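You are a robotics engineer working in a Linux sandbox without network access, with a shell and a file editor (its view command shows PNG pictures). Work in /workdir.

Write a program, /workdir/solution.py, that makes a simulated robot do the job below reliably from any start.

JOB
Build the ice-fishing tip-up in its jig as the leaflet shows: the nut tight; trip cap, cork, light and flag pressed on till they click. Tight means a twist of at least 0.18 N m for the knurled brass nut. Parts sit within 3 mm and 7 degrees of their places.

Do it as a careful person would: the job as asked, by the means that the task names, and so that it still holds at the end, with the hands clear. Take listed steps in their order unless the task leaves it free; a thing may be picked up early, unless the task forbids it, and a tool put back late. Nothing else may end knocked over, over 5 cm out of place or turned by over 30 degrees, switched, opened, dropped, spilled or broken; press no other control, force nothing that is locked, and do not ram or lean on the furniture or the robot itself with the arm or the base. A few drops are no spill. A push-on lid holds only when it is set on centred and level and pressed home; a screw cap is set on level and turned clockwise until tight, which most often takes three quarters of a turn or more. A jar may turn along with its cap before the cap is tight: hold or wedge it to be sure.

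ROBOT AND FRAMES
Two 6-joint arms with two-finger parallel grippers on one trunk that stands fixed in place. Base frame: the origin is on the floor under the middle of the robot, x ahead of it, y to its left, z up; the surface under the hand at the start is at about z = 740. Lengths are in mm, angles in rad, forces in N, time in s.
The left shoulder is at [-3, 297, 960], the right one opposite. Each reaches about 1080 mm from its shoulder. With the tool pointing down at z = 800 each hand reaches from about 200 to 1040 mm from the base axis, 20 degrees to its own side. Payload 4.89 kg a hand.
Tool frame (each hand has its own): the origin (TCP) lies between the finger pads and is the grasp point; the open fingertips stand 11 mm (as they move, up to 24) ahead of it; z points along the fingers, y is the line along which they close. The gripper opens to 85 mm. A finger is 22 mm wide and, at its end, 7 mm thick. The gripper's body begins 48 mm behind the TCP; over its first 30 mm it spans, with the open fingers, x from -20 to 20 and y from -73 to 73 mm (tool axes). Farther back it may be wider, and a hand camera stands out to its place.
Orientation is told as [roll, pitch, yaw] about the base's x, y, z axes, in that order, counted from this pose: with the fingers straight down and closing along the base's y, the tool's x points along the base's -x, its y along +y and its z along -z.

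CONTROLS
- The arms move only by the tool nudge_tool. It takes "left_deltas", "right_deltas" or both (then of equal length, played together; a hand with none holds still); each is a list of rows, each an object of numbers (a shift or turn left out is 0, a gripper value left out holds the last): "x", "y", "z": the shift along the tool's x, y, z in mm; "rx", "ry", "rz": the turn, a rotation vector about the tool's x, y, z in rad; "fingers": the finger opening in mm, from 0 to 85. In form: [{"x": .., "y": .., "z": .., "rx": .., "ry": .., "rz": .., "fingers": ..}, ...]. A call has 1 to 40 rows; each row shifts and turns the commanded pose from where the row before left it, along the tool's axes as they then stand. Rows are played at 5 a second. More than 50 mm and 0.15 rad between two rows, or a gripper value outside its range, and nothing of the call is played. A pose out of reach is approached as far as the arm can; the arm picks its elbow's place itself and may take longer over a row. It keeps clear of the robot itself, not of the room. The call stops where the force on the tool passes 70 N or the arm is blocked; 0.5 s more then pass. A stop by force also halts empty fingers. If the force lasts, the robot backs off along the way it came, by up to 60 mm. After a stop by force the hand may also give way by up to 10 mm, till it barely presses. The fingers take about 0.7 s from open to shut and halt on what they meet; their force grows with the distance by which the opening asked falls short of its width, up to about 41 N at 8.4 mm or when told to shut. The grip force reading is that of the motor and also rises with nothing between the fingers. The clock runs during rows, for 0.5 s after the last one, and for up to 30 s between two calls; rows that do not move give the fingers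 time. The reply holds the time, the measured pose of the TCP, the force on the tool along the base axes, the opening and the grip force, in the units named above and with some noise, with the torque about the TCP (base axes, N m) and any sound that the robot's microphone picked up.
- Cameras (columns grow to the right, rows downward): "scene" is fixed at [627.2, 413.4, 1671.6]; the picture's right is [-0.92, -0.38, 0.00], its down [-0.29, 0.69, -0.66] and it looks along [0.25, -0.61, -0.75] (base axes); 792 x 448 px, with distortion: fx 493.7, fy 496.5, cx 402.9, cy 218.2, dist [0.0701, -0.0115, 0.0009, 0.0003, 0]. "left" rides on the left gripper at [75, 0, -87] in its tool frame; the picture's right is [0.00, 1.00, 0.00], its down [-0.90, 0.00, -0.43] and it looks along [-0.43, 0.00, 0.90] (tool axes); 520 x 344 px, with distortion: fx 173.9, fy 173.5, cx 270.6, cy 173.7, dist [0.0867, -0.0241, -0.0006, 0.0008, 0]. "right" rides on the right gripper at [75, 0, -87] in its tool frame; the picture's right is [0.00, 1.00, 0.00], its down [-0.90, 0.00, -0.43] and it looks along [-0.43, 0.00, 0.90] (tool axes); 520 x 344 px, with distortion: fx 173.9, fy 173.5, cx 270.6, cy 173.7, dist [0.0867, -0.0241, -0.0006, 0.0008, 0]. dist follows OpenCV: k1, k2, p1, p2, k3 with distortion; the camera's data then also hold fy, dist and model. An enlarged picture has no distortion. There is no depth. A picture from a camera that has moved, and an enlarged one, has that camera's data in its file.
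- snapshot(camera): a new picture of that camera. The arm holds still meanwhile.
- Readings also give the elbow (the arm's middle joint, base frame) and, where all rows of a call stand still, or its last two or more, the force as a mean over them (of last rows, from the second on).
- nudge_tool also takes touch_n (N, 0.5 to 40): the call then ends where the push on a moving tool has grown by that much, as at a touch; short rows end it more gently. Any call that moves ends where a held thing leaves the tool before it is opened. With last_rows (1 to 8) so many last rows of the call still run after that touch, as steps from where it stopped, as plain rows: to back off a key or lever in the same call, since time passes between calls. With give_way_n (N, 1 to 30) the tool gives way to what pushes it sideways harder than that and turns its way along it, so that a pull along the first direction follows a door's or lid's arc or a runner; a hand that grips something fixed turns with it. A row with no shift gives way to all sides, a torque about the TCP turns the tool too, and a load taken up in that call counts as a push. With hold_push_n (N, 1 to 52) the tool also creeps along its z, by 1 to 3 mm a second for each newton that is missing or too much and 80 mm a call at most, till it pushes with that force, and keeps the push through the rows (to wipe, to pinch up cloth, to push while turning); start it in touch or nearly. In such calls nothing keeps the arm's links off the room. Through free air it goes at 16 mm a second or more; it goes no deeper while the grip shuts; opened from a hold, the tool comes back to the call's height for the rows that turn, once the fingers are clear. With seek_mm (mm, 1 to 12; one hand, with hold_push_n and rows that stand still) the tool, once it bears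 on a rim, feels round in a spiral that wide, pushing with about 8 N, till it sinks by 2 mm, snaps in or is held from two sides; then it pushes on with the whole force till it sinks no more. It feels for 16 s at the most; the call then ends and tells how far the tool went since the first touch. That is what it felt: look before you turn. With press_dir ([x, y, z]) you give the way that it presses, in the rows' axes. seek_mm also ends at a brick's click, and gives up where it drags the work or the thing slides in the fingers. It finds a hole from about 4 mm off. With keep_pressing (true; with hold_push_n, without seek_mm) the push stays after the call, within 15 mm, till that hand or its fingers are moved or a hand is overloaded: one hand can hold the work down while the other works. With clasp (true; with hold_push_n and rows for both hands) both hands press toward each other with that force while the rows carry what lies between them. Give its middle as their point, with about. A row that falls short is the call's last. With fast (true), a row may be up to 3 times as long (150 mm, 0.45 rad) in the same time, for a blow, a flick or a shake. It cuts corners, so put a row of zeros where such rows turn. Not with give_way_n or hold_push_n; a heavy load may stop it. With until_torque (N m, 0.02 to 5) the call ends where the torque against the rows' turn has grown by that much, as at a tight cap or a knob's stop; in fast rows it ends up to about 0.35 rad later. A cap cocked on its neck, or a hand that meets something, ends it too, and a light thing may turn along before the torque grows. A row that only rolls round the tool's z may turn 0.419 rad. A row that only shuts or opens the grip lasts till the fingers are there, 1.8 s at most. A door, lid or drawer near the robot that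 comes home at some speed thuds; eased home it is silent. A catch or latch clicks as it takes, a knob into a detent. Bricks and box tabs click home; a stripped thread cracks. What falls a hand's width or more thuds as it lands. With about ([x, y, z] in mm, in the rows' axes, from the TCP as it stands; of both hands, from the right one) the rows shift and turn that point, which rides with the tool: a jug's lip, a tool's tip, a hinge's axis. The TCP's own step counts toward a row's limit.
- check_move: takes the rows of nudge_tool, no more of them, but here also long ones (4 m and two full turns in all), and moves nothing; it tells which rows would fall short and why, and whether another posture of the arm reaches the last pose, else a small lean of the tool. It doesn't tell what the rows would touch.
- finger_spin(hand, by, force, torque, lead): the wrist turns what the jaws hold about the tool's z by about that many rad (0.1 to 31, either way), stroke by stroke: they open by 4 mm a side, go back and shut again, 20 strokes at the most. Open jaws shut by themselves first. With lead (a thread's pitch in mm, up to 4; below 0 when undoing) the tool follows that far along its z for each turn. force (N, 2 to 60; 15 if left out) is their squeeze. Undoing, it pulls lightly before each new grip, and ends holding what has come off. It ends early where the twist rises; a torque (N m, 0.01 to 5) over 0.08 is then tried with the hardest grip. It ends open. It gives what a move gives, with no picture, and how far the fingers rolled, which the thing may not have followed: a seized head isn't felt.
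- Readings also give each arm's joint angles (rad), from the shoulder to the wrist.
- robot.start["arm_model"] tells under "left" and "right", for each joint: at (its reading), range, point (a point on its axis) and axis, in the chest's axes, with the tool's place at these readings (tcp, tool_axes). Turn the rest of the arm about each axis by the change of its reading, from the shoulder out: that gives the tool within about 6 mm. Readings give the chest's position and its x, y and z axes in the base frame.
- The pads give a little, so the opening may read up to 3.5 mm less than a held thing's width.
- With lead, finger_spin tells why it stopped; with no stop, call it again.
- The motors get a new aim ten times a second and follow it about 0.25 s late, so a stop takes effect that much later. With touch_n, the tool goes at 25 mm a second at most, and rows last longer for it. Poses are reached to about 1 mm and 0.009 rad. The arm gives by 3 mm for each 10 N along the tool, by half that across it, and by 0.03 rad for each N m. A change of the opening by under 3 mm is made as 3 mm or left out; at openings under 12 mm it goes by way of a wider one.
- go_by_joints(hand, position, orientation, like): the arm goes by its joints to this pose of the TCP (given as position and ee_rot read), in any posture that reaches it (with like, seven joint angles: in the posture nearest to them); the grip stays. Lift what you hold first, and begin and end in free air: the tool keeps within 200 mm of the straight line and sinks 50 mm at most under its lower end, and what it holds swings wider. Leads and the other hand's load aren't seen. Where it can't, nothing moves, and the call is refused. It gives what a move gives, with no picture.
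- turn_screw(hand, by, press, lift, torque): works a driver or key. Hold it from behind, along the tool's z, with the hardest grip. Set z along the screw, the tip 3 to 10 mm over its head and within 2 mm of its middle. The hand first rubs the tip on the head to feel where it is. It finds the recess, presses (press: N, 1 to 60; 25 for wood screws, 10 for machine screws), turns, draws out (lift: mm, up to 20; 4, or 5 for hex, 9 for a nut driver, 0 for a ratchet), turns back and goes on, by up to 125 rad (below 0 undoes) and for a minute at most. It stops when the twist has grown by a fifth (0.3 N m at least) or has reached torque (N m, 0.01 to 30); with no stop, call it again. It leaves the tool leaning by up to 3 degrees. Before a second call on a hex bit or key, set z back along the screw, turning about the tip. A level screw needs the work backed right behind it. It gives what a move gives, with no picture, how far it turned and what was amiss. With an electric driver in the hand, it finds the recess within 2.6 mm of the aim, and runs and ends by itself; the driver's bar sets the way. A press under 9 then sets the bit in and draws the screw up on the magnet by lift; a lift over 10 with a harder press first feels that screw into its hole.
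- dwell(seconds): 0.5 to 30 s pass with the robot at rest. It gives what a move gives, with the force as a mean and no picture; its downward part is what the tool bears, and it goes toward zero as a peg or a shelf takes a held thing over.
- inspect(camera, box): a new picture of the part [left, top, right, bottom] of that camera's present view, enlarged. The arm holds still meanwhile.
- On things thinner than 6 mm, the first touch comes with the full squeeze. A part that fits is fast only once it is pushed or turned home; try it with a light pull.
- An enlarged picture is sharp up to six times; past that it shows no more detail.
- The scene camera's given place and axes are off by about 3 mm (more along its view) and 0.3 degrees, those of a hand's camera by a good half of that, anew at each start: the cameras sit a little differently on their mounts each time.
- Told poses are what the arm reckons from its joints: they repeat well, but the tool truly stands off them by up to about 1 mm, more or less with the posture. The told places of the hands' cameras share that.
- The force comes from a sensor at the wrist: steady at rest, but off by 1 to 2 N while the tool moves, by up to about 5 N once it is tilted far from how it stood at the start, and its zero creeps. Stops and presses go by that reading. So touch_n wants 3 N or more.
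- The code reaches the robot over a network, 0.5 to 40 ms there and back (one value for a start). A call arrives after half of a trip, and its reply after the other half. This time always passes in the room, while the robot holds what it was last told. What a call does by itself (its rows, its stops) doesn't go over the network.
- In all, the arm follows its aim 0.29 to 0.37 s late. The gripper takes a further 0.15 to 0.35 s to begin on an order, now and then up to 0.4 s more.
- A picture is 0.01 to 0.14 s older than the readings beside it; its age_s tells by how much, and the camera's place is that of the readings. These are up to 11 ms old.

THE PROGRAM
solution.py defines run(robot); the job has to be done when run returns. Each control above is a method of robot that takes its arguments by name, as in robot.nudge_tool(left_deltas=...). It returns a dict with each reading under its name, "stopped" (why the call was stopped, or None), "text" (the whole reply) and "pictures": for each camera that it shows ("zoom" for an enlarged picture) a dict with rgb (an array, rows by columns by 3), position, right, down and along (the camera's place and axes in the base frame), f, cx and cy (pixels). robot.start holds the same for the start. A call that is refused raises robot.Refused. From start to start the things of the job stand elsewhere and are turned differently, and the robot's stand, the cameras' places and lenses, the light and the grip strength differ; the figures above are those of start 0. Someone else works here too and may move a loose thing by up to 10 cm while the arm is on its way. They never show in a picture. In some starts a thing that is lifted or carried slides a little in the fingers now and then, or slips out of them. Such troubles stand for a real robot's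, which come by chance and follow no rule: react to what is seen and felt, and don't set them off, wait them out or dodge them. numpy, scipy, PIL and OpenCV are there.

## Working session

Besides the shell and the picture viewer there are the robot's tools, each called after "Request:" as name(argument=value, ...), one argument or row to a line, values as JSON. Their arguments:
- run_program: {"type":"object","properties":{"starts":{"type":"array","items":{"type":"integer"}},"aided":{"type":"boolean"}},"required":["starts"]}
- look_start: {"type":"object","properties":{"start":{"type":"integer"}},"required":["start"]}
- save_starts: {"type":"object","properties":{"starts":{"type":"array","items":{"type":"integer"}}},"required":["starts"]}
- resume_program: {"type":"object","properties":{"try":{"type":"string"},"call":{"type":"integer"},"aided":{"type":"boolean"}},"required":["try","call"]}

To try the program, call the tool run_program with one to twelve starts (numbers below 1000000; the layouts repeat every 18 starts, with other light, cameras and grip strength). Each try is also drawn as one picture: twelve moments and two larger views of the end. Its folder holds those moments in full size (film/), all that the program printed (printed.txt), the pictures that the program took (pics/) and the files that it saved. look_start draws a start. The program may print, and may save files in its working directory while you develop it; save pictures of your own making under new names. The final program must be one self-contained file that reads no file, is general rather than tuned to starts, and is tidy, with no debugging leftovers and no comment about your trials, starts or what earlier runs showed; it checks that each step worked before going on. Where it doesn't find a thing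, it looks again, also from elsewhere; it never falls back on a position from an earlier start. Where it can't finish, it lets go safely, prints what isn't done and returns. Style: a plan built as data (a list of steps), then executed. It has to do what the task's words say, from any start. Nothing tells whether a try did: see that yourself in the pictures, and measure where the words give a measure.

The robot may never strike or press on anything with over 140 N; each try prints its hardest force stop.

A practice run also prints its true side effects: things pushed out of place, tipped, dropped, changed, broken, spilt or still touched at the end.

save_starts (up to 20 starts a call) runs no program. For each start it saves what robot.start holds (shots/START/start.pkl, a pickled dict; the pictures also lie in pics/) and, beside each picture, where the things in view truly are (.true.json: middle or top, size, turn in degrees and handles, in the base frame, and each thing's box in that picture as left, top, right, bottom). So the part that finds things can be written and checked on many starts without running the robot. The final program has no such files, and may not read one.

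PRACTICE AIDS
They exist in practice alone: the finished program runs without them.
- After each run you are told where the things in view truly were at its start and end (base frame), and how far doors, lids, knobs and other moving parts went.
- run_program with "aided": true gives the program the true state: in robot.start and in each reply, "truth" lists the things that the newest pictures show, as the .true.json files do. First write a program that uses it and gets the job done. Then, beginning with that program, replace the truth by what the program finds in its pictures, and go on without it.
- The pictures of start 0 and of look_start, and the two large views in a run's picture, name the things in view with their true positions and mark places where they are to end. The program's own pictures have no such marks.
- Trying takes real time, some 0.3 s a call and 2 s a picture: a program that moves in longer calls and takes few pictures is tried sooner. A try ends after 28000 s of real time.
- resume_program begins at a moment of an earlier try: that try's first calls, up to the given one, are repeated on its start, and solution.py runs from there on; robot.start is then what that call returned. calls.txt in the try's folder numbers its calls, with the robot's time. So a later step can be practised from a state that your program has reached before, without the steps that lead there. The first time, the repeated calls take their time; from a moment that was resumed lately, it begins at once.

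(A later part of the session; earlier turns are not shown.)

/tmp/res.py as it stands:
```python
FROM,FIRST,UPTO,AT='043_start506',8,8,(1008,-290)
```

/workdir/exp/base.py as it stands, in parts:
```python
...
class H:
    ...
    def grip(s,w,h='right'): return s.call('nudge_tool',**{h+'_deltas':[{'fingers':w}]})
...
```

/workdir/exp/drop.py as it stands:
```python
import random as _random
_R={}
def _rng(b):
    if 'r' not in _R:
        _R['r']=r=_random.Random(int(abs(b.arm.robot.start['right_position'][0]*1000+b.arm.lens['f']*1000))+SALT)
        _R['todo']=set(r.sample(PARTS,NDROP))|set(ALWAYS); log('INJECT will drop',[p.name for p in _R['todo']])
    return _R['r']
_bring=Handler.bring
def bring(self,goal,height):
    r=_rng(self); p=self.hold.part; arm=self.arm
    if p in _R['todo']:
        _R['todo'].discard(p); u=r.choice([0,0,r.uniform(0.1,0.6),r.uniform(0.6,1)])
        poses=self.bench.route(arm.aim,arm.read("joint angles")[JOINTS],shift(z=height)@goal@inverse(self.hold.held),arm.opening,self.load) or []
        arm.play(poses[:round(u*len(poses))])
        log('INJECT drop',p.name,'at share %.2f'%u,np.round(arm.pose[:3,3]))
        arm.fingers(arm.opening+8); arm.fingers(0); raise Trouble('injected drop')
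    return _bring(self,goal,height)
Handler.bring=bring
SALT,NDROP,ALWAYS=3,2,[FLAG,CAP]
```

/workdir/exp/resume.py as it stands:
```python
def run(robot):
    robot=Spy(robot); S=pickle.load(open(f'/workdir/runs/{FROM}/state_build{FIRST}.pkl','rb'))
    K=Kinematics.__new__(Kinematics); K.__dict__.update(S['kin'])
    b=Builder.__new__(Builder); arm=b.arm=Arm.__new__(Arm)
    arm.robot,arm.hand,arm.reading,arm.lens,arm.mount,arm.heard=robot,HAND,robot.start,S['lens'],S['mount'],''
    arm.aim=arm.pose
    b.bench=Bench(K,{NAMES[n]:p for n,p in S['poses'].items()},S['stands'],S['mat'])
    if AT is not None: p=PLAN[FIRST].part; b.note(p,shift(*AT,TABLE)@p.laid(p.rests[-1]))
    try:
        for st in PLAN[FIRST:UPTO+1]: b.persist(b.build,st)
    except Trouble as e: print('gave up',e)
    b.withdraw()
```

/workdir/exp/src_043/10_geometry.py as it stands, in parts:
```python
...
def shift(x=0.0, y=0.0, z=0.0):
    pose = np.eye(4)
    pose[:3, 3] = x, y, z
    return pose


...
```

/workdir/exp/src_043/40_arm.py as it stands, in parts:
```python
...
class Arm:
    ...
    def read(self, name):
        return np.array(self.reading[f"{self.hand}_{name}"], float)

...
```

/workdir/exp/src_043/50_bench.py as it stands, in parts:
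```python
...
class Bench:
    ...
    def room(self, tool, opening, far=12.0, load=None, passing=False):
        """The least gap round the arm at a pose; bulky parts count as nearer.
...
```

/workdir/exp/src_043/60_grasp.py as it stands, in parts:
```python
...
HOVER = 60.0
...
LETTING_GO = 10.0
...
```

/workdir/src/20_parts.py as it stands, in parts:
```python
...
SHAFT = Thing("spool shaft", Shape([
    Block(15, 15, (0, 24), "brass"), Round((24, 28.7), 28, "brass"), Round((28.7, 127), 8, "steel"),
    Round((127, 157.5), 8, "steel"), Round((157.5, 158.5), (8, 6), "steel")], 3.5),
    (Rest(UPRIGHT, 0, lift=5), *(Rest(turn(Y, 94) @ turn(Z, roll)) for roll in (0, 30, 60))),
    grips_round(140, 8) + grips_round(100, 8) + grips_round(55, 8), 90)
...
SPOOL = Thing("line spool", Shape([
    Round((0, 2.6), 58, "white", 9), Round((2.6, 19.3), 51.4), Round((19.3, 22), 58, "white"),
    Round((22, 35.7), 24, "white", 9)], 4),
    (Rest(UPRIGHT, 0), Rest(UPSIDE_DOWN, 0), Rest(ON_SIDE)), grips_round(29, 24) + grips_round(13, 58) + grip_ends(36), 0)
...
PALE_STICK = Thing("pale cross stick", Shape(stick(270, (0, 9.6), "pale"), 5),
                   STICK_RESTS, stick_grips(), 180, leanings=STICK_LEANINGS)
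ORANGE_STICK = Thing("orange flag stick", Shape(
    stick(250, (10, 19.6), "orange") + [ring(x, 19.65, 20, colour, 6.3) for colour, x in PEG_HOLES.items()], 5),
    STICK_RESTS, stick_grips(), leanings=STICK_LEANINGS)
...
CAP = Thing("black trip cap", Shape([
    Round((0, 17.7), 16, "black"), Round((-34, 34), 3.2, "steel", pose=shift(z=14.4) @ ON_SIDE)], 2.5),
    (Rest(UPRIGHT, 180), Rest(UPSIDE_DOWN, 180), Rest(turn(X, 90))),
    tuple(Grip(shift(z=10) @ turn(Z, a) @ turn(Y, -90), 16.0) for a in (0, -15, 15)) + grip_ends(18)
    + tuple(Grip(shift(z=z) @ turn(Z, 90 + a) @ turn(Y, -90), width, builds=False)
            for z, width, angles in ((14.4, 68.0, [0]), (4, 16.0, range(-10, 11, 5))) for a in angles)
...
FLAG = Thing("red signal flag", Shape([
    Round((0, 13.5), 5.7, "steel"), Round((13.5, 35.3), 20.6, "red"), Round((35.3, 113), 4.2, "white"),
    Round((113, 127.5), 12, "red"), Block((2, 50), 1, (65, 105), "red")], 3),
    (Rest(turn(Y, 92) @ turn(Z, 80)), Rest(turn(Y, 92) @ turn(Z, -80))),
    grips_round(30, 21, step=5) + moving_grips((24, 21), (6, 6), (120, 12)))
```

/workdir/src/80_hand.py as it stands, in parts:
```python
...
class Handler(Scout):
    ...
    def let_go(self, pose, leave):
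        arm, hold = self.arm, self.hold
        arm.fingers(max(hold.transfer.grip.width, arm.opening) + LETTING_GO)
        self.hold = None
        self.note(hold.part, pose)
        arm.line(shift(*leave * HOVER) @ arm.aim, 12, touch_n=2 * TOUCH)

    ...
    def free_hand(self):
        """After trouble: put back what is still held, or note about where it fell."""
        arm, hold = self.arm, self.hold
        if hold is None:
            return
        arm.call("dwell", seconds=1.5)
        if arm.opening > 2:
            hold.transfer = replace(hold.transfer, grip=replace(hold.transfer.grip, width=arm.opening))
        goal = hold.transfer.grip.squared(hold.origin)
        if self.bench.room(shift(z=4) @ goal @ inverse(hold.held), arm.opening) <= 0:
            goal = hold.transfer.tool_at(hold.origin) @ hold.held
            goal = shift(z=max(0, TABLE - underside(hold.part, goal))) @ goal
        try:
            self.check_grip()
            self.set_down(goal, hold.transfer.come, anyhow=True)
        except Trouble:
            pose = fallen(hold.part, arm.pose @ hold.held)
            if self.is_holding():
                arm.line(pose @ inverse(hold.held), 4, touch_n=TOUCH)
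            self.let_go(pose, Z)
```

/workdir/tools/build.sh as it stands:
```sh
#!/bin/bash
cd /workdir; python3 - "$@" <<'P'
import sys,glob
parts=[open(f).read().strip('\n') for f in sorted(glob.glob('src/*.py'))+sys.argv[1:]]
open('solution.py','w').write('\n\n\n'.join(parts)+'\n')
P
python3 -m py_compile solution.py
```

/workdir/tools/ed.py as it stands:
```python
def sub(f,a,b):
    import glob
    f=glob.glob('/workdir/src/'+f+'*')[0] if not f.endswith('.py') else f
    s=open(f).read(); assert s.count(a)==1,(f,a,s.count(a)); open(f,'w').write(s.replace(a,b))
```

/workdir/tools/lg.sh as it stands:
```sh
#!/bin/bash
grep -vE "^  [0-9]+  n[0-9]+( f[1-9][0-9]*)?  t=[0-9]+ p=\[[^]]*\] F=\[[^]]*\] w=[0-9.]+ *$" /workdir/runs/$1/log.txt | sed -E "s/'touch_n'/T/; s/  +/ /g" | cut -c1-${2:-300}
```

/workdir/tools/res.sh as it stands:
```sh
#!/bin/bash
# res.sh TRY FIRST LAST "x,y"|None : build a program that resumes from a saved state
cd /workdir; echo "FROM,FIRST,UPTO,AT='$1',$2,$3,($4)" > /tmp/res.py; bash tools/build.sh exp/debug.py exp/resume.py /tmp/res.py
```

```bash
cd /workdir; n=$(grep -n "no room" runs/043_start508/log.txt | head -1 | cut -d: -f1); sed -n "$((n-25)),$((n+45))p" runs/043_start508/log.txt | cut -c1-210; bash tools/res.sh 043_start504 5 5 "830,-196"
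```

```text
  437  n7  t=1080 p=[975.8, -312.7, 948.4] F=[1.1, -1.2, 0.3] w=85.2 
  439  n11  t=1083 p=[960.4, -289.7, 948.3] F=[2.1, -3.0, -0.2] w=85.2 
FIT 65 hole stick moved [-0.2  0.3 -0. ] [ 0.   0.  -0.2] edge 0.86/0.83 at [ 890.  -284.8  850.7] err [-0.1  0.2 -0.5] yaw 180.0/-180.0 
> locate green strike light [1431s]
  441  n17  t=1087 p=[798.7, -384.5, 835.7] F=[-0.7, -0.6, -1.1] w=85.2 
  443  n11  t=1090 p=[765.2, -369.5, 839.0] F=[0.8, -1.3, -0.3] w=85.2 
FIT 66 confirm light moved [ 0.2 -0.7 -0.7] [0.  0.  0.3] edge 0.80/0.64 at [ 790.9 -367.   749.3] err [-0.1  0.5  0.1] n1 score 0.69 up [-1.  0. -0.]
> take green strike light cost 5.3 w16 tilt 45/45 slide 0.0 goal [ 793.4 -354.8  749.3] [1457s]
  445  n1 f32  t=1100 p=[765.3, -369.4, 839.0] F=[0.9, -1.4, -0.2] w=32.5 
  446  n40  t=1113 p=[645.7, -373.0, 1028.0] F=[1.0, -1.0, 0.4] w=32.5 
  447  n40  t=1122 p=[657.8, -321.9, 1001.5] F=[2.0, -1.4, 1.5] w=32.5 
  448  n40  t=1130 p=[747.7, -275.7, 808.1] F=[3.3, -1.3, 1.3] w=32.5 
  449  n5  t=1132 p=[786.2, -267.2, 808.4] F=[2.9, -1.1, 0.8] w=32.5 
FIT 67 hover light moved [ 0.  0. -0.] [0. 0. 0.] edge 0.00/0.00 at [ 790.9 -367.   749.3] err [-0.1  0.5  0.1] 
  451  n12 {'touch_n': 7.0} t=1135 p=[788.7, -310.2, 765.4] F=[3.4, -0.9, 1.3] w=32.5 
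  452  n1 f0  t=1136 p=[787.9, -310.9, 765.2] F=[3.4, -1.2, 1.1] w=15.9 
  453  n7  t=1139 p=[786.2, -268.1, 807.9] F=[3.0, -1.6, 0.9] w=15.9 
> set_down  [1485s]
INJECT drop green strike light at share 0.00 [ 786. -268.  808.]
  454  n1 f24  t=1142 p=[786.2, -268.1, 808.0] F=[3.0, -1.6, 0.8] w=24.4 
  455  n1 f0  t=1144 p=[786.2, -268.1, 808.0] F=[2.9, -1.5, 0.6] w=0.0 
PRINT Setback: injected drop.
  456 dwell n0 {'seconds': 1.5} t=1146 p=[786.2, -268.1, 808.0] F=[3.0, -1.6, 0.8] w=0.0 
  457  n1 f26  t=1147 p=[786.2, -268.1, 808.0] F=[3.3, -1.6, 0.9] w=26.0 
  458  n5 {'touch_n': 10.0} t=1149 p=[785.9, -266.4, 844.3] F=[2.4, 1.3, -0.9] w=26.0 stopped in row 4: TOUCH
PRINT Setback: there is no room to move the fingers.
PRINT Setback: there is no room to move the fingers.
PRINT Setback: there is no room to move the fingers.
> look_again  [1563s]
  459  n23  t=1184 p=[485.6, 69.4, 1078.9] F=[0.2, -0.6, 0.0] w=26.0 
  461  n8  t=1187 p=[614.1, 196.4, 1080.0] F=[-0.3, -0.6, -0.2] w=26.0 
  463  n8  t=1189 p=[748.1, 44.1, 1079.9] F=[-0.3, 0.4, -0.8] w=26.0 
  465  n8  t=1192 p=[839.8, -135.2, 1079.8] F=[-0.1, -0.3, -0.3] w=26.0 
  467  n8  t=1195 p=[885.7, -332.5, 1080.0] F=[-0.3, -0.2, -0.3] w=26.0 
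  469  n8  t=1197 p=[882.9, -535.4, 1080.3] F=[0.3, 0.0, -0.3] w=26.0 
  471  n8  t=1200 p=[829.8, -731.1, 1080.1] F=[0.4, 0.0, 0.4] w=26.0 
  473  n1 f85  t=1201 p=[829.8, -730.9, 1080.2] F=[0.2, 0.0, 0.5] w=85.2 
  474  n18  t=1207 p=[990.5, -285.6, 955.3] F=[0.3, -1.3, 0.4] w=85.2 
  476  n17  t=1211 p=[978.7, -272.9, 953.2] F=[2.1, -1.4, 1.9] w=85.2 
FIT 68 hole stick moved [ 0.5 -0.3  0. ] [0.  0.  0.3] edge 0.74/0.60 at [ 890.5 -285.2  850.7] err [ 0.4 -0.1 -0.5] yaw -179.7/-180.0 
> locate green strike light [1650s]
  478  n17  t=1215 p=[783.8, -365.8, 818.9] F=[-1.6, -0.7, -1.3] w=85.2 
  480  n22  t=1220 p=[744.9, -307.2, 834.0] F=[1.2, -2.7, 0.0] w=85.2 
FIT 69 confirm light moved [-0.3  2.1  3.2] [-0.  -0.  -1.1] edge 0.10/0.10 at [ 787.8 -322.   752.3] err [ 5.3 32.5  3.1] n1 score 0.00 up [-1. -0. -0.]
  482  n14  t=1224 p=[766.2, -351.3, 883.3] F=[-1.4, -0.5, -2.3] w=85.2 
  484  n14  t=1228 p=[746.2, -215.3, 860.6] F=[2.2, -1.6, 1.4] w=85.2 
  486  n12  t=1231 p=[686.1, -292.5, 855.4] F=[1.2, -2.5, 0.2] w=85.2 
> search  [1663s]
  488  n12  t=1234 p=[767.7, -351.5, 841.1] F=[-1.4, -0.2, -0.9] w=85.2 
  490  n29  t=1241 p=[757.5, -357.6, 837.8] F=[0.4, -1.5, 0.7] w=85.2 
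FIT 70 confirm light moved [-0.   0.   0.1] [ 0.1 -0.  -0.1] edge 0.84/0.65 at [ 779.9 -354.2  749.4] err [0.2 0.2 0.1] n2 score 0.84 up [-1.  0. -0.]
> take green strike light cost 3.2 w16 tilt 15/15 slide 0.0 goal [ 793.4 -354.8  749.3] [1677s]
  492  n1 f32  t=1249 p=[757.5, -357.7, 837.7] F=[0.5, -1.7, 0.7] w=32.0 
  493  n6  t=1251 p=[782.3, -326.2, 827.1] F=[-1.0, -0.6, -1.2] w=32.0 
FIT 71 hover light moved [-0. -0.  0.] [ 0.  -0.  -0.1] edge 0.79/0.60 at [ 779.8 -354.2  749.4] err [0.1 0.2 0.2] 
  495  n11 {'touch_n': 7.0} t=1255 p=[783.6, -310.8, 769.4] F=[-0.5, -0.3, -0.5] w=32.0 
  496  n1 f0  t=1256 p=[783.6, -310.8, 769.2] F=[-0.6, -0.4, -0.3] w=15.9 
  497  n7  t=1258 p=[781.9, -326.4, 827.2] F=[-1.3, 0.1, -1.6] w=15.9 
> set_down  [1686s]
  498  n40  t=1267 p=[731.6, -400.9, 921.0] F=[-0.3, 0.3, 0.5] w=15.9 
  499  n5  t=1268 p=[781.7, -396.5, 801.3] F=[0.3, 0.1, 0.7] w=15.9 
  500  n6 {'touch_n': 5.0} t=1270 p=[781.8, -396.9, 778.5] F=[0.7, 0.0, 0.6] w=15.9 
   lower [10] from [-0.3  0.4 32.4] lean [-0.1 -0.1 -0.1] height 9.6
  501  n16 {'touch_n': 3.5} t=1274 p=[781.8, -397.3, 768.9] F=[0.6, -0.3, 2.0] w=15.9 stopped in row 14: TOUCH
   lower [-6.   3.5] from [-0.2  0.   9.6] lean [-0.1 -0.1 -0.1] height 0.0
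  502  n1 f26  t=1275 p=[781.8, -397.3, 768.9] F=[0.7, -0.4, 0.6] w=26.4 
  503  n5 {'touch_n': 10.0} t=1278 p=[781.7, -397.4, 828.4] F=[0.0, -0.1, 0.0] w=26.4 
> locate green strike light [1699s]
  504  n1 f85  t=1280 p=[781.7, -397.3, 828.4] F=[0.3, -0.1, -0.3] w=85.2 
  505  n4  t=1281 p=[756.6, -355.7, 838.2] F=[0.9, -1.4, 0.0] w=85.2 
  507  n11  t=1284 p=[742.4, -381.7, 835.0] F=[2.0, -2.4, -0.2] w=85.2 
```

Request:
resume_program(
  try="043_start504",
  call=263,
  aided=true,
)

```text
start 504: the program ran to its end; ended at 733 s after 46 calls; force stops 0; side effects: none; picture: runs/047_start504/film.png
truly, at the start (base frame, mm): spool shaft middle [910.0, -460.0, 824.0], turned -90.0 degrees; line spool middle [983.0, -267.0, 758.0], turned -64.0 degrees; red drag washer middle [870.0, 10.0, 756.0], turned -90.0 degrees; black guide tube middle [778.0, -403.0, 758.0], turned -75.0 degrees; pale cross stick middle [664.0, -103.0, 750.0], turned 100.0 degrees; orange flag stick middle [798.0, -26.0, 750.0], turned 76.0 degrees; steel top washer middle [870.0, 65.0, 756.0], turned -90.0 degrees; knurled brass nut middle [976.0, -386.0, 747.0], turned -80.0 degrees; black trip cap middle [956.0, -677.0, 749.0], turned 109.0 degrees; red signal flag middle [886.0, -724.0, 746.0], turned -23.0 degrees; green strike light middle [672.0, -324.0, 749.0], turned -155.0 degrees; hook cork middle [755.0, -338.0, 749.0], turned 11.0 degrees
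truly, at the end (base frame, mm): spool shaft middle [890.0, -235.0, 824.0], turned -90.0 degrees; line spool middle [890.0, -235.0, 793.0], turned -139.0 degrees; red drag washer middle [890.0, -235.0, 813.0], turned -153.0 degrees; black guide tube middle [889.0, -235.0, 833.0], turned -76.0 degrees; pale cross stick middle [890.0, -235.0, 861.0], turned 90.0 degrees; orange flag stick middle [890.0, -235.0, 861.0], turned -180.0 degrees; steel top washer middle [691.0, -401.0, 742.0], turned -180.0 degrees; knurled brass nut middle [976.0, -386.0, 747.0], turned -80.0 degrees; black trip cap middle [956.0, -677.0, 749.0], turned 109.0 degrees; red signal flag middle [886.0, -724.0, 746.0], turned -23.0 degrees; green strike light middle [672.0, -324.0, 749.0], turned -155.0 degrees; hook cork middle [755.0, -338.0, 749.0], turned 11.0 degrees
```

```bash
cd /workdir; bash tools/lg.sh 047_start504 220 | head -70
```

```text
STEP 5 orange flag stick call 0
> locate orange flag stick [288s]
FIT 1 confirm stick moved [ 2.4 -0.8 0.5] [-0. -0. -0.7] edge 0.05/0.04 at [ 832.4 -196.8 760.2] err [ 1.4 49.2 -82.7] n1 score 0.00 up [ 0. 0. -1.]
> search [303s]
FIT 2 confirm stick moved [ -7.7 -10.4 0.5] [ -19.2 -125.3 126.9] edge 0.03/0.02 at [1051.1 -525.7 750. ] err [ 221.7 -269.9 -83. ] n2 score 0.03 up [-0. -1. -0.]
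FIT 3 confirm stick moved [-1.7 -0.3 -0.3] [ -17.8 -179.1 -0. ] edge 0.04/0.02 at [1013.9 -466.8 751.9] err [ 181.8 -230.6 -81.1] n2 score 0.00 up [ 0. -1. 0.]
> search [328s]
FIT 4 confirm stick moved [3.9 2.3 4.6] [-117.6 -60.9 -121.6] edge 0.71/0.60 at [ 836.7 -243.3 825.1] err [-0.3 -0.3 -0.7] n8 score 0.68 up [-0.7 0. 0.7]
> take orange flag stick cost 1.6 w22 tilt 38/5 slide 0.0 goal [ 889.2 -235.3 851. ] [358s]
FIT 5 hover stick moved [-0. 0. 0.1] [ 0. -0. 0.] edge 0.85/0.69 at [ 836.7 -243.3 825.2] err [-0.3 -0.3 -0.6] 
 28 n11 {T: 7.0} t=696 p=[805.9, -258.6, 823.3] F=[-1.3, -2.2, 0.7] w=38.3 
 31 n1 f0 t=699 p=[807.1, -259.0, 824.1] F=[-1.1, -2.2, 0.7] w=22.0 
FIT 6 learn stick moved [-0.2 -0. -0.4] [-0. -0.1 -0.1] edge 0.81/0.65 at [ 836.8 -243.6 825.6] err [-0.2 -0.7 -0.2] misread [ 0.1 -0. -0.4] None
> enter [370s]
FIT 7 slide stick moved [ 0. -0. 0.] [0. 0. 0.] edge 0.73/0.68 at [ 889.3 -235.3 906.5] err [-0.7 -0.4 0.4] shift 0.1
 37 n18 {T: 5.0} t=712 p=[864.0, -235.7, 902.6] F=[-0.3, 0.4, -1.5] w=22.0 
 lower [31] from [ 0.3 -0.4 48.4] lean [ 0.1 -0.1 0.1] height 29.8
 38 n11 {T: 8.0} t=715 p=[863.8, -235.7, 872.8] F=[-2.1, 0.2, 5.0] w=22.0 
 lower [-3. 8. 3.] from [ 0.3 -0.4 29.8] lean [0.1 0.1 0.1] height 0.2
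 40 n5 {T: 10.0} t=720 p=[864.0, -235.5, 929.1] F=[-0.6, 0.1, -1.5] w=32.0 
FIT 8 seat stick moved [ 0.1 -0.3 -0.2] [ 0.3 0. -0.1] edge 0.67/0.65 at [ 889.3 -235.6 850.7] err [-0.7 -0.6 -0.4] yaw 180.0/-180.0 askew False fastened False
> withdraw [393s]
```

```bash
cd /workdir; python3 - <<'E'
exec(open('tools/ed.py').read())
sub('80','''            self.let_go(pose, Z)''','''            opening = hold.transfer.grip.width + LETTING_GO
            free = (way for way in (Z, -arm.aim[:3, 2])
                    if all(self.bench.room(shift(*way * far) @ arm.aim, opening) > 0 for far in (20, 40, HOVER)))
            self.let_go(pose, next(free, 0 * Z))''')
s=open('exp/drop.py').read()
s=s.replace("SALT,NDROP,ALWAYS=3,2,[FLAG,CAP]","SALT,NDROP,ALWAYS=5,2,[]").replace("|set(ALWAYS);","|set(r.sample([SHAFT,PALE_STICK,ORANGE_STICK,SPOOL],2));")
open('exp/drop.py','w').write(s)
E
cp -r src exp/src_048; bash tools/build.sh exp/debug.py exp/drop.py
```

```text
(no output)
```

Request:
run_program(
  starts=[541,542,543,547,548,552,553,554,555,556,557,558],
  aided=true,
)

```text
start 541: the program ran to its end; ended at 1300 s after 533 calls; force stops 0; side effects: none; picture: runs/048_start541/film.png
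truly, at the start (base frame, mm): spool shaft middle [910.0, -460.0, 824.0], turned -90.0 degrees; line spool middle [975.0, -147.0, 758.0], turned -72.0 degrees; red drag washer middle [870.0, 10.0, 756.0], turned -90.0 degrees; black guide tube middle [833.0, -438.0, 758.0], turned -7.0 degrees; pale cross stick middle [700.0, 35.0, 750.0], turned 70.0 degrees; orange flag stick middle [782.0, 69.0, 750.0], turned 90.0 degrees; steel top washer middle [870.0, 65.0, 756.0], turned -90.0 degrees; knurled brass nut middle [742.0, -513.0, 747.0], turned 40.0 degrees; black trip cap middle [650.0, -625.0, 749.0], turned 95.0 degrees; red signal flag middle [704.0, -613.0, 750.0], turned -78.0 degrees; green strike light middle [866.0, -306.0, 754.0], turned -5.0 degrees; hook cork middle [977.0, -369.0, 749.0], turned 153.0 degrees
truly, at the end (base frame, mm): spool shaft middle [890.0, -235.0, 825.0], turned -93.0 degrees; line spool middle [891.0, -235.0, 793.0], turned -150.0 degrees; red drag washer middle [891.0, -235.0, 813.0], turned 174.0 degrees; black guide tube middle [890.0, -235.0, 833.0], turned 20.0 degrees; pale cross stick middle [890.0, -235.0, 861.0], turned 90.0 degrees; orange flag stick middle [890.0, -235.0, 861.0], turned -180.0 degrees; steel top washer middle [890.0, -235.0, 873.0], turned 180.0 degrees; knurled brass nut middle [890.0, -235.0, 882.0], turned 21.0 degrees; black trip cap middle [890.0, -235.0, 904.0], turned 180.0 degrees; red signal flag middle [766.0, -236.0, 921.0], turned -178.0 degrees; green strike light middle [995.0, -235.0, 881.0], turned 173.0 degrees; hook cork middle [952.0, -235.0, 875.0], turned -155.0 degrees
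Setback: injected drop.
Setback: injected drop.
Setback: the pale cross stick wasn't grasped.
Setback: injected drop.
The tip-up is built.

start 542: the program ran to its end; ended at 1284 s after 512 calls; force stops 0; side effects: none; picture: runs/048_start542/film.png
truly, at the start (base frame, mm): spool shaft middle [910.0, -460.0, 824.0], turned -90.0 degrees; line spool middle [667.0, -564.0, 758.0], turned 9.0 degrees; red drag washer middle [870.0, 10.0, 756.0], turned -90.0 degrees; black guide tube middle [783.0, -583.0, 758.0], turned 165.0 degrees; pale cross stick middle [961.0, -50.0, 750.0], turned -84.0 degrees; orange flag stick middle [772.0, 4.0, 750.0], turned 89.0 degrees; steel top washer middle [870.0, 65.0, 756.0], turned -90.0 degrees; knurled brass nut middle [772.0, -318.0, 747.0], turned -90.0 degrees; black trip cap middle [950.0, -400.0, 749.0], turned 161.0 degrees; red signal flag middle [774.0, -419.0, 746.0], turned -116.0 degrees; green strike light middle [745.0, -544.0, 749.0], turned -179.0 degrees; hook cork middle [958.0, -283.0, 749.0], turned 24.0 degrees
truly, at the end (base frame, mm): spool shaft middle [890.0, -235.0, 825.0], turned -92.0 degrees; line spool middle [890.0, -235.0, 793.0], turned 151.0 degrees; red drag washer middle [890.0, -235.0, 813.0], turned -89.0 degrees; black guide tube middle [890.0, -235.0, 833.0], turned -169.0 degrees; pale cross stick middle [890.0, -235.0, 861.0], turned -90.0 degrees; orange flag stick middle [890.0, -235.0, 861.0], turned 180.0 degrees; steel top washer middle [890.0, -235.0, 873.0], turned -177.0 degrees; knurled brass nut middle [890.0, -235.0, 882.0], turned -116.0 degrees; black trip cap middle [890.0, -235.0, 904.0], turned -180.0 degrees; red signal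 flag middle [766.0, -234.0, 921.0], turned 178.0 degrees; green strike light middle [995.0, -235.0, 881.0], turned -151.0 degrees; hook cork middle [952.0, -235.0, 875.0], turned -116.0 degrees
Setback: injected drop.
Setback: injected drop.
Setback: injected drop.
Setback: the red signal flag has slipped out.
The tip-up is built.

start 543: the program ran to its end; ended at 1580 s after 772 calls; force stops 0; side effects: tipup nut on the floor; picture: runs/048_start543/film.png
truly, at the start (base frame, mm): spool shaft middle [910.0, -460.0, 824.0], turned -90.0 degrees; line spool middle [706.0, -604.0, 758.0], turned 113.0 degrees; red drag washer middle [870.0, 10.0, 756.0], turned -90.0 degrees; black guide tube middle [728.0, -181.0, 758.0], turned -142.0 degrees; pale cross stick middle [683.0, 133.0, 750.0], turned 66.0 degrees; orange flag stick middle [783.0, 23.0, 750.0], turned -93.0 degrees; steel top washer middle [869.0, 56.0, 756.0], turned -90.0 degrees; knurled brass nut middle [845.0, -442.0, 747.0], turned -146.0 degrees; black trip cap middle [795.0, -246.0, 749.0], turned -175.0 degrees; red signal flag middle [980.0, -663.0, 746.0], turned -21.0 degrees; green strike light middle [866.0, -626.0, 749.0], turned 66.0 degrees; hook cork middle [643.0, -307.0, 749.0], turned 168.0 degrees
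truly, at the end (base frame, mm): spool shaft middle [890.0, -235.0, 824.0], turned -90.0 degrees; line spool middle [891.0, -235.0, 793.0], turned -81.0 degrees; red drag washer middle [891.0, -235.0, 813.0], turned -90.0 degrees; black guide tube middle [891.0, -235.0, 833.0], turned -142.0 degrees; pale cross stick middle [891.0, -236.0, 861.0], turned -90.0 degrees; orange flag stick middle [891.0, -235.0, 861.0], turned 179.0 degrees; steel top washer middle [890.0, -235.0, 873.0], turned 179.0 degrees; knurled brass nut middle [-917.0, -2529.0, 14.0], turned 61.0 degrees; black trip cap middle [620.0, -511.0, 749.0], turned 74.0 degrees; red signal flag middle [980.0, -663.0, 747.0], turned -21.0 degrees; green strike light middle [866.0, -626.0, 749.0], turned 66.0 degrees; hook cork middle [643.0, -307.0, 749.0], turned 168.0 degrees
Setback: injected drop.
Setback: injected drop.
Setback: injected drop.
Setback: injected drop.
Setback: the knurled brass nut isn't found.
Setback: the knurled brass nut isn't found.
Setback: the knurled brass nut isn't found.
Setback: the knurled brass nut isn't found.
Setback: the knurled brass nut isn't found.
Setback: the knurled brass nut isn't found.
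Setback: the knurled brass nut isn't found.
Setback: the knurled brass nut isn't found.
Setback: the knurled brass nut isn't found.
Giving up: the knurled brass nut can't be put in place.
Not done: knurled brass nut, black trip cap, hook cork, green strike light, red signal flag.

start 547: the program ran to its end; ended at 1737 s after 695 calls; force stops 0; side effects: tipup lower was dropped, not set down; tipup upper was dropped, not set down; tipup shaft was dropped, not set down; picture: runs/048_start547/film.png
truly, at the start (base frame, mm): spool shaft middle [969.0, -318.0, 824.0], turned -45.0 degrees; line spool middle [879.0, -131.0, 758.0], turned -12.0 degrees; red drag washer middle [608.0, -14.0, 756.0], turned -45.0 degrees; black guide tube middle [611.0, -325.0, 758.0], turned -37.0 degrees; pale cross stick middle [440.0, -21.0, 750.0], turned -51.0 degrees; orange flag stick middle [679.0, -160.0, 750.0], turned -81.0 degrees; steel top washer middle [579.0, 14.0, 756.0], turned -43.0 degrees; knurled brass nut middle [1009.0, -456.0, 747.0], turned 48.0 degrees; black trip cap middle [946.0, -263.0, 749.0], turned 13.0 degrees; red signal flag middle [896.0, -502.0, 746.0], turned 112.0 degrees; green strike light middle [1078.0, -483.0, 749.0], turned -107.0 degrees; hook cork middle [856.0, -357.0, 749.0], turned -166.0 degrees; tip-up leaflet middle [756.0, 158.0, 873.0], turned -47.0 degrees
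truly, at the end (base frame, mm): line spool middle [796.0, -173.0, 793.0], turned -29.0 degrees; red drag washer middle [796.0, -173.0, 813.0], turned 5.0 degrees; black guide tube middle [795.0, -173.0, 833.0], turned -25.0 degrees; pale cross stick middle [795.0, -174.0, 861.0], turned 135.0 degrees; orange flag stick middle [795.0, -174.0, 861.0], turned -135.0 degrees; steel top washer middle [795.0, -173.0, 873.0], turned 27.0 degrees; knurled brass nut middle [796.0, -173.0, 882.0], turned 18.0 degrees; black trip cap middle [796.0, -173.0, 904.0], turned -135.0 degrees; red signal flag middle [708.0, -262.0, 921.0], turned -134.0 degrees; green strike light middle [869.0, -99.0, 881.0], turned 126.0 degrees; hook cork middle [839.0, -130.0, 875.0], turned 150.0 degrees
Setback: injected drop.
Setback: injected drop.
Setback: injected drop.
Setback: the pale cross stick has slipped out.
Setback: injected drop.
The tip-up is built.

start 548: the program ran to its end; ended at 1327 s after 559 calls; force stops 0; side effects: none; picture: runs/048_start548/film.png
truly, at the start (base frame, mm): spool shaft middle [910.0, -460.0, 824.0], turned -90.0 degrees; line spool middle [789.0, -154.0, 758.0], turned 142.0 degrees; red drag washer middle [870.0, 10.0, 756.0], turned -90.0 degrees; black guide tube middle [693.0, -399.0, 758.0], turned -24.0 degrees; pale cross stick middle [692.0, 13.0, 750.0], turned -99.0 degrees; orange flag stick middle [803.0, 77.0, 750.0], turned 98.0 degrees; steel top washer middle [870.0, 65.0, 756.0], turned -90.0 degrees; knurled brass nut middle [846.0, -651.0, 747.0], turned -170.0 degrees; black trip cap middle [975.0, -248.0, 749.0], turned -170.0 degrees; red signal flag middle [938.0, -687.0, 746.0], turned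 131.0 degrees; green strike light middle [643.0, -538.0, 749.0], turned -65.0 degrees; hook cork middle [698.0, -305.0, 749.0], turned -155.0 degrees
truly, at the end (base frame, mm): spool shaft middle [890.0, -235.0, 825.0], turned -93.0 degrees; line spool middle [889.0, -235.0, 793.0], turned -32.0 degrees; red drag washer middle [890.0, -234.0, 813.0], turned -155.0 degrees; black guide tube middle [890.0, -235.0, 833.0], turned 4.0 degrees; pale cross stick middle [889.0, -235.0, 861.0], turned -90.0 degrees; orange flag stick middle [889.0, -235.0, 861.0], turned -180.0 degrees; steel top washer middle [889.0, -235.0, 873.0], turned 180.0 degrees; knurled brass nut middle [889.0, -235.0, 882.0], turned -176.0 degrees; black trip cap middle [889.0, -235.0, 904.0], turned -180.0 degrees; red signal flag middle [764.0, -235.0, 920.0], turned -180.0 degrees; green strike light middle [994.0, -235.0, 882.0], turned 179.0 degrees; hook cork middle [951.0, -235.0, 875.0], turned -155.0 degrees
Setback: injected drop.
Setback: injected drop.
Setback: injected drop.
The tip-up is built.

start 552: the program ran to its end; ended at 1364 s after 583 calls; force stops 0; side effects: none; picture: runs/048_start552/film.png
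truly, at the start (base frame, mm): spool shaft middle [910.0, -460.0, 824.0], turned -90.0 degrees; line spool middle [858.0, -679.0, 758.0], turned -139.0 degrees; red drag washer middle [870.0, 10.0, 756.0], turned -90.0 degrees; black guide tube middle [694.0, -262.0, 758.0], turned 168.0 degrees; pale cross stick middle [654.0, 31.0, 750.0], turned -101.0 degrees; orange flag stick middle [759.0, -158.0, 750.0], turned -95.0 degrees; steel top washer middle [870.0, 65.0, 756.0], turned -90.0 degrees; knurled brass nut middle [710.0, -460.0, 747.0], turned 125.0 degrees; black trip cap middle [968.0, -371.0, 749.0], turned -58.0 degrees; red signal flag middle [959.0, -592.0, 746.0], turned 167.0 degrees; green strike light middle [879.0, -322.0, 754.0], turned -5.0 degrees; hook cork middle [874.0, -596.0, 749.0], turned -165.0 degrees
truly, at the end (base frame, mm): spool shaft middle [890.0, -235.0, 825.0], turned -93.0 degrees; line spool middle [891.0, -235.0, 793.0], turned -127.0 degrees; red drag washer middle [890.0, -235.0, 813.0], turned 172.0 degrees; black guide tube middle [890.0, -235.0, 833.0], turned 85.0 degrees; pale cross stick middle [890.0, -235.0, 861.0], turned -90.0 degrees; orange flag stick middle [890.0, -235.0, 861.0], turned 180.0 degrees; steel top washer middle [890.0, -235.0, 873.0], turned 180.0 degrees; knurled brass nut middle [890.0, -235.0, 882.0], turned 11.0 degrees; black trip cap middle [890.0, -235.0, 904.0], turned -1.0 degrees; red signal flag middle [765.0, -237.0, 921.0], turned -175.0 degrees; green strike light middle [995.0, -235.0, 881.0], turned -113.0 degrees; hook cork middle [952.0, -235.0, 875.0], turned -172.0 degrees
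Setback: injected drop.
Setback: injected drop.
Setback: injected drop.
Setback: injected drop.
The tip-up is built.

start 553: the program ran to its end; ended at 1404 s after 599 calls; force stops 0; side effects: none; picture: runs/048_start553/film.png
truly, at the start (base frame, mm): spool shaft middle [910.0, -460.0, 824.0], turned -90.0 degrees; line spool middle [750.0, -497.0, 758.0], turned 88.0 degrees; red drag washer middle [870.0, 10.0, 756.0], turned -90.0 degrees; black guide tube middle [751.0, -343.0, 758.0], turned 116.0 degrees; pale cross stick middle [712.0, 28.0, 750.0], turned -88.0 degrees; orange flag stick middle [798.0, 70.0, 750.0], turned 105.0 degrees; steel top washer middle [870.0, 65.0, 756.0], turned -90.0 degrees; knurled brass nut middle [836.0, -561.0, 747.0], turned 122.0 degrees; black trip cap middle [826.0, -670.0, 749.0], turned 141.0 degrees; red signal flag middle [810.0, -333.0, 749.0], turned -92.0 degrees; green strike light middle [959.0, -506.0, 749.0], turned -64.0 degrees; hook cork middle [822.0, -615.0, 749.0], turned -54.0 degrees
truly, at the end (base frame, mm): spool shaft middle [891.0, -235.0, 825.0], turned -91.0 degrees; line spool middle [890.0, -234.0, 793.0], turned -123.0 degrees; red drag washer middle [891.0, -235.0, 813.0], turned 29.0 degrees; black guide tube middle [891.0, -235.0, 833.0], turned 116.0 degrees; pale cross stick middle [890.0, -235.0, 861.0], turned -90.0 degrees; orange flag stick middle [890.0, -235.0, 861.0], turned 180.0 degrees; steel top washer middle [890.0, -235.0, 873.0], turned -180.0 degrees; knurled brass nut middle [891.0, -235.0, 882.0], turned 173.0 degrees; black trip cap middle [891.0, -235.0, 904.0], turned 180.0 degrees; red signal flag middle [766.0, -236.0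, 922.0], turned -178.0 degrees; green strike light middle [996.0, -235.0, 881.0], turned 177.0 degrees; hook cork middle [953.0, -235.0, 875.0], turned -142.0 degrees
Setback: injected drop.
Setback: injected drop.
Setback: injected drop.
Setback: injected drop.
The tip-up is built.

start 554: the program ran to its end; ended at 2014 s after 791 calls; force stops 0; side effects: tipup spool was dropped, not set down; tipup upper was dropped, not set down; tipup shaft was dropped, not set down; picture: runs/048_start554/film.png
truly, at the start (base frame, mm): spool shaft middle [910.0, -560.0, 824.0], turned -90.0 degrees; line spool middle [811.0, -600.0, 758.0], turned -5.0 degrees; red drag washer middle [870.0, -90.0, 756.0], turned -90.0 degrees; black guide tube middle [650.0, -544.0, 758.0], turned -85.0 degrees; pale cross stick middle [719.0, -113.0, 750.0], turned -120.0 degrees; orange flag stick middle [1030.0, -189.0, 750.0], turned 88.0 degrees; steel top washer middle [870.0, -35.0, 756.0], turned -90.0 degrees; knurled brass nut middle [967.0, -666.0, 747.0], turned -168.0 degrees; black trip cap middle [674.0, -614.0, 749.0], turned -162.0 degrees; red signal flag middle [827.0, -438.0, 748.0], turned 9.0 degrees; green strike light middle [950.0, -557.0, 749.0], turned 57.0 degrees; hook cork middle [843.0, -493.0, 749.0], turned -107.0 degrees
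truly, at the end (base frame, mm): spool shaft middle [890.0, -335.0, 825.0], turned -93.0 degrees; line spool middle [890.0, -335.0, 793.0], turned 159.0 degrees; red drag washer middle [890.0, -335.0, 813.0], turned 171.0 degrees; black guide tube middle [890.0, -335.0, 833.0], turned -42.0 degrees; pale cross stick middle [891.0, -335.0, 861.0], turned 90.0 degrees; orange flag stick middle [891.0, -335.0, 861.0], turned -180.0 degrees; steel top washer middle [891.0, -335.0, 873.0], turned 166.0 degrees; knurled brass nut middle [890.0, -335.0, 882.0], turned 154.0 degrees; black trip cap middle [890.0, -335.0, 904.0], turned 180.0 degrees; red signal flag middle [766.0, -335.0, 921.0], turned -179.0 degrees; green strike light middle [996.0, -335.0, 881.0], turned 179.0 degrees; hook cork middle [953.0, -335.0, 875.0], turned -175.0 degrees
Setback: injected drop.
Setback: injected drop.
Setback: injected drop.
Setback: injected drop.
The tip-up is built.

start 555: the program ran to its end; ended at 1305 s after 547 calls; force stops 0; side effects: none; picture: runs/048_start555/film.png
truly, at the start (base frame, mm): spool shaft middle [910.0, -460.0, 824.0], turned -90.0 degrees; line spool middle [976.0, -315.0, 758.0], turned 3.0 degrees; red drag washer middle [870.0, 10.0, 756.0], turned -90.0 degrees; black guide tube middle [826.0, -471.0, 758.0], turned 157.0 degrees; pale cross stick middle [734.0, -221.0, 750.0], turned -84.0 degrees; orange flag stick middle [798.0, 50.0, 750.0], turned 89.0 degrees; steel top washer middle [870.0, 65.0, 756.0], turned -90.0 degrees; knurled brass nut middle [1001.0, -597.0, 747.0], turned 61.0 degrees; black trip cap middle [656.0, -151.0, 749.0], turned 21.0 degrees; red signal flag middle [978.0, -624.0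, 746.0], turned -9.0 degrees; green strike light middle [951.0, -509.0, 749.0], turned 39.0 degrees; hook cork middle [839.0, -531.0, 749.0], turned -165.0 degrees
truly, at the end (base frame, mm): spool shaft middle [890.0, -235.0, 825.0], turned -93.0 degrees; line spool middle [890.0, -235.0, 793.0], turned -32.0 degrees; red drag washer middle [890.0, -236.0, 813.0], turned -80.0 degrees; black guide tube middle [889.0, -235.0, 833.0], turned -175.0 degrees; pale cross stick middle [890.0, -235.0, 861.0], turned -90.0 degrees; orange flag stick middle [890.0, -235.0, 861.0], turned 180.0 degrees; steel top washer middle [890.0, -235.0, 873.0], turned 180.0 degrees; knurled brass nut middle [889.0, -235.0, 882.0], turned -16.0 degrees; black trip cap middle [889.0, -235.0, 904.0], turned -2.0 degrees; red signal flag middle [765.0, -235.0, 920.0], turned 179.0 degrees; green strike light middle [995.0, -235.0, 882.0], turned -171.0 degrees; hook cork middle [952.0, -235.0, 875.0], turned -170.0 degrees
Setback: injected drop.
Setback: injected drop.
Setback: the knurled brass nut has slipped out.
Setback: injected drop.
Setback: injected drop.
The tip-up is built.

start 556: the program ran to its end; ended at 1377 s after 576 calls; force stops 0; side effects: none; picture: runs/048_start556/film.png
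truly, at the start (base frame, mm): spool shaft middle [910.0, -510.0, 824.0], turned -90.0 degrees; line spool middle [836.0, -740.0, 758.0], turned -91.0 degrees; red drag washer middle [870.0, -40.0, 756.0], turned -90.0 degrees; black guide tube middle [811.0, -507.0, 758.0], turned -57.0 degrees; pale cross stick middle [683.0, -171.0, 750.0], turned 108.0 degrees; orange flag stick middle [800.0, -250.0, 750.0], turned 104.0 degrees; steel top washer middle [870.0, 17.0, 756.0], turned -86.0 degrees; knurled brass nut middle [673.0, -359.0, 747.0], turned -95.0 degrees; black trip cap middle [670.0, -506.0, 749.0], turned 76.0 degrees; red signal flag middle [823.0, -400.0, 748.0], turned 78.0 degrees; green strike light middle [807.0, -449.0, 749.0], turned -7.0 degrees; hook cork middle [852.0, -574.0, 749.0], turned -66.0 degrees
truly, at the end (base frame, mm): spool shaft middle [890.0, -285.0, 825.0], turned -93.0 degrees; line spool middle [890.0, -285.0, 793.0], turned -119.0 degrees; red drag washer middle [890.0, -285.0, 813.0], turned 39.0 degrees; black guide tube middle [890.0, -285.0, 833.0], turned -30.0 degrees; pale cross stick middle [890.0, -285.0, 861.0], turned 90.0 degrees; orange flag stick middle [891.0, -285.0, 861.0], turned -180.0 degrees; steel top washer middle [891.0, -285.0, 873.0], turned -155.0 degrees; knurled brass nut middle [891.0, -285.0, 882.0], turned -153.0 degrees; black trip cap middle [891.0, -285.0, 904.0], turned 178.0 degrees; red signal flag middle [766.0, -286.0, 922.0], turned -178.0 degrees; green strike light middle [996.0, -285.0, 881.0], turned -151.0 degrees; hook cork middle [953.0, -285.0, 875.0], turned 171.0 degrees
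Setback: injected drop.
Setback: injected drop.
Setback: injected drop.
Setback: injected drop.
Setback: the green strike light has moved.
The tip-up is built.

start 557: the program ran to its end; ended at 2142 s after 1057 calls; force stops 0; side effects: tipup flag on the floor; picture: runs/048_start557/film.png
truly, at the start (base frame, mm): spool shaft middle [910.0, -510.0, 824.0], turned -90.0 degrees; line spool middle [960.0, -757.0, 758.0], turned 70.0 degrees; red drag washer middle [870.0, -40.0, 756.0], turned -90.0 degrees; black guide tube middle [808.0, -693.0, 758.0], turned -148.0 degrees; pale cross stick middle [751.0, -155.0, 750.0], turned 107.0 degrees; orange flag stick middle [649.0, -145.0, 750.0], turned 97.0 degrees; steel top washer middle [870.0, 11.0, 756.0], turned -93.0 degrees; knurled brass nut middle [972.0, -573.0, 747.0], turned 73.0 degrees; black trip cap middle [827.0, -506.0, 749.0], turned -102.0 degrees; red signal flag middle [723.0, -618.0, 746.0], turned 33.0 degrees; green strike light middle [799.0, -593.0, 749.0], turned -19.0 degrees; hook cork middle [800.0, -306.0, 749.0], turned 40.0 degrees
truly, at the end (base frame, mm): spool shaft middle [891.0, -285.0, 825.0], turned -93.0 degrees; line spool middle [891.0, -285.0, 793.0], turned 116.0 degrees; red drag washer middle [890.0, -285.0, 813.0], turned 179.0 degrees; black guide tube middle [890.0, -285.0, 833.0], turned -122.0 degrees; pale cross stick middle [891.0, -285.0, 861.0], turned 90.0 degrees; orange flag stick middle [891.0, -285.0, 861.0], turned -180.0 degrees; steel top washer middle [891.0, -285.0, 873.0], turned -180.0 degrees; knurled brass nut middle [891.0, -285.0, 882.0], turned -23.0 degrees; black trip cap middle [891.0, -285.0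, 904.0], turned 1.0 degrees; red signal flag middle [375.0, -365.0, 7.0], turned -96.0 degrees; green strike light middle [996.0, -285.0, 880.0], turned -177.0 degrees; hook cork middle [953.0, -285.0, 874.0], turned 44.0 degrees
Setback: injected drop.
Setback: the line spool has moved.
Setback: injected drop.
Setback: injected drop.
Setback: the pale cross stick has slipped out.
Setback: injected drop.
Setback: the red signal flag isn't found.
Setback: the red signal flag isn't found.
Setback: the red signal flag isn't found.
Setback: the red signal flag isn't found.
Setback: the red signal flag isn't found.
Setback: the red signal flag isn't found.
Setback: the red signal flag isn't found.
Setback: the red signal flag isn't found.
Setback: the red signal flag isn't found.
Giving up: the red signal flag can't be put in place.
Not done: red signal flag.

start 558: the program ran to its end; ended at 1168 s after 504 calls; force stops 0; side effects: none; picture: runs/048_start558/film.png
truly, at the start (base frame, mm): spool shaft middle [910.0, -460.0, 824.0], turned -90.0 degrees; line spool middle [983.0, -267.0, 758.0], turned -64.0 degrees; red drag washer middle [870.0, 10.0, 756.0], turned -90.0 degrees; black guide tube middle [778.0, -403.0, 758.0], turned -75.0 degrees; pale cross stick middle [664.0, -103.0, 750.0], turned 100.0 degrees; orange flag stick middle [798.0, -26.0, 750.0], turned 76.0 degrees; steel top washer middle [870.0, 65.0, 756.0], turned -90.0 degrees; knurled brass nut middle [976.0, -386.0, 747.0], turned -80.0 degrees; black trip cap middle [956.0, -677.0, 749.0], turned 109.0 degrees; red signal flag middle [886.0, -724.0, 746.0], turned -23.0 degrees; green strike light middle [672.0, -324.0, 749.0], turned -155.0 degrees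; hook cork middle [755.0, -338.0, 749.0], turned 11.0 degrees
truly, at the end (base frame, mm): spool shaft middle [890.0, -235.0, 825.0], turned -93.0 degrees; line spool middle [890.0, -234.0, 793.0], turned 170.0 degrees; red drag washer middle [889.0, -235.0, 813.0], turned -147.0 degrees; black guide tube middle [890.0, -235.0, 833.0], turned -48.0 degrees; pale cross stick middle [890.0, -235.0, 861.0], turned -90.0 degrees; orange flag stick middle [890.0, -235.0, 861.0], turned 180.0 degrees; steel top washer middle [890.0, -235.0, 873.0], turned 180.0 degrees; knurled brass nut middle [890.0, -235.0, 882.0], turned -124.0 degrees; black trip cap middle [890.0, -235.0, 904.0], turned 179.0 degrees; red signal flag middle [765.0, -235.0, 921.0], turned -178.0 degrees; green strike light middle [995.0, -235.0, 881.0], turned -118.0 degrees; hook cork middle [952.0, -235.0, 875.0], turned -28.0 degrees
Setback: injected drop.
Setback: injected drop.
Setback: injected drop.
The tip-up is built.
```

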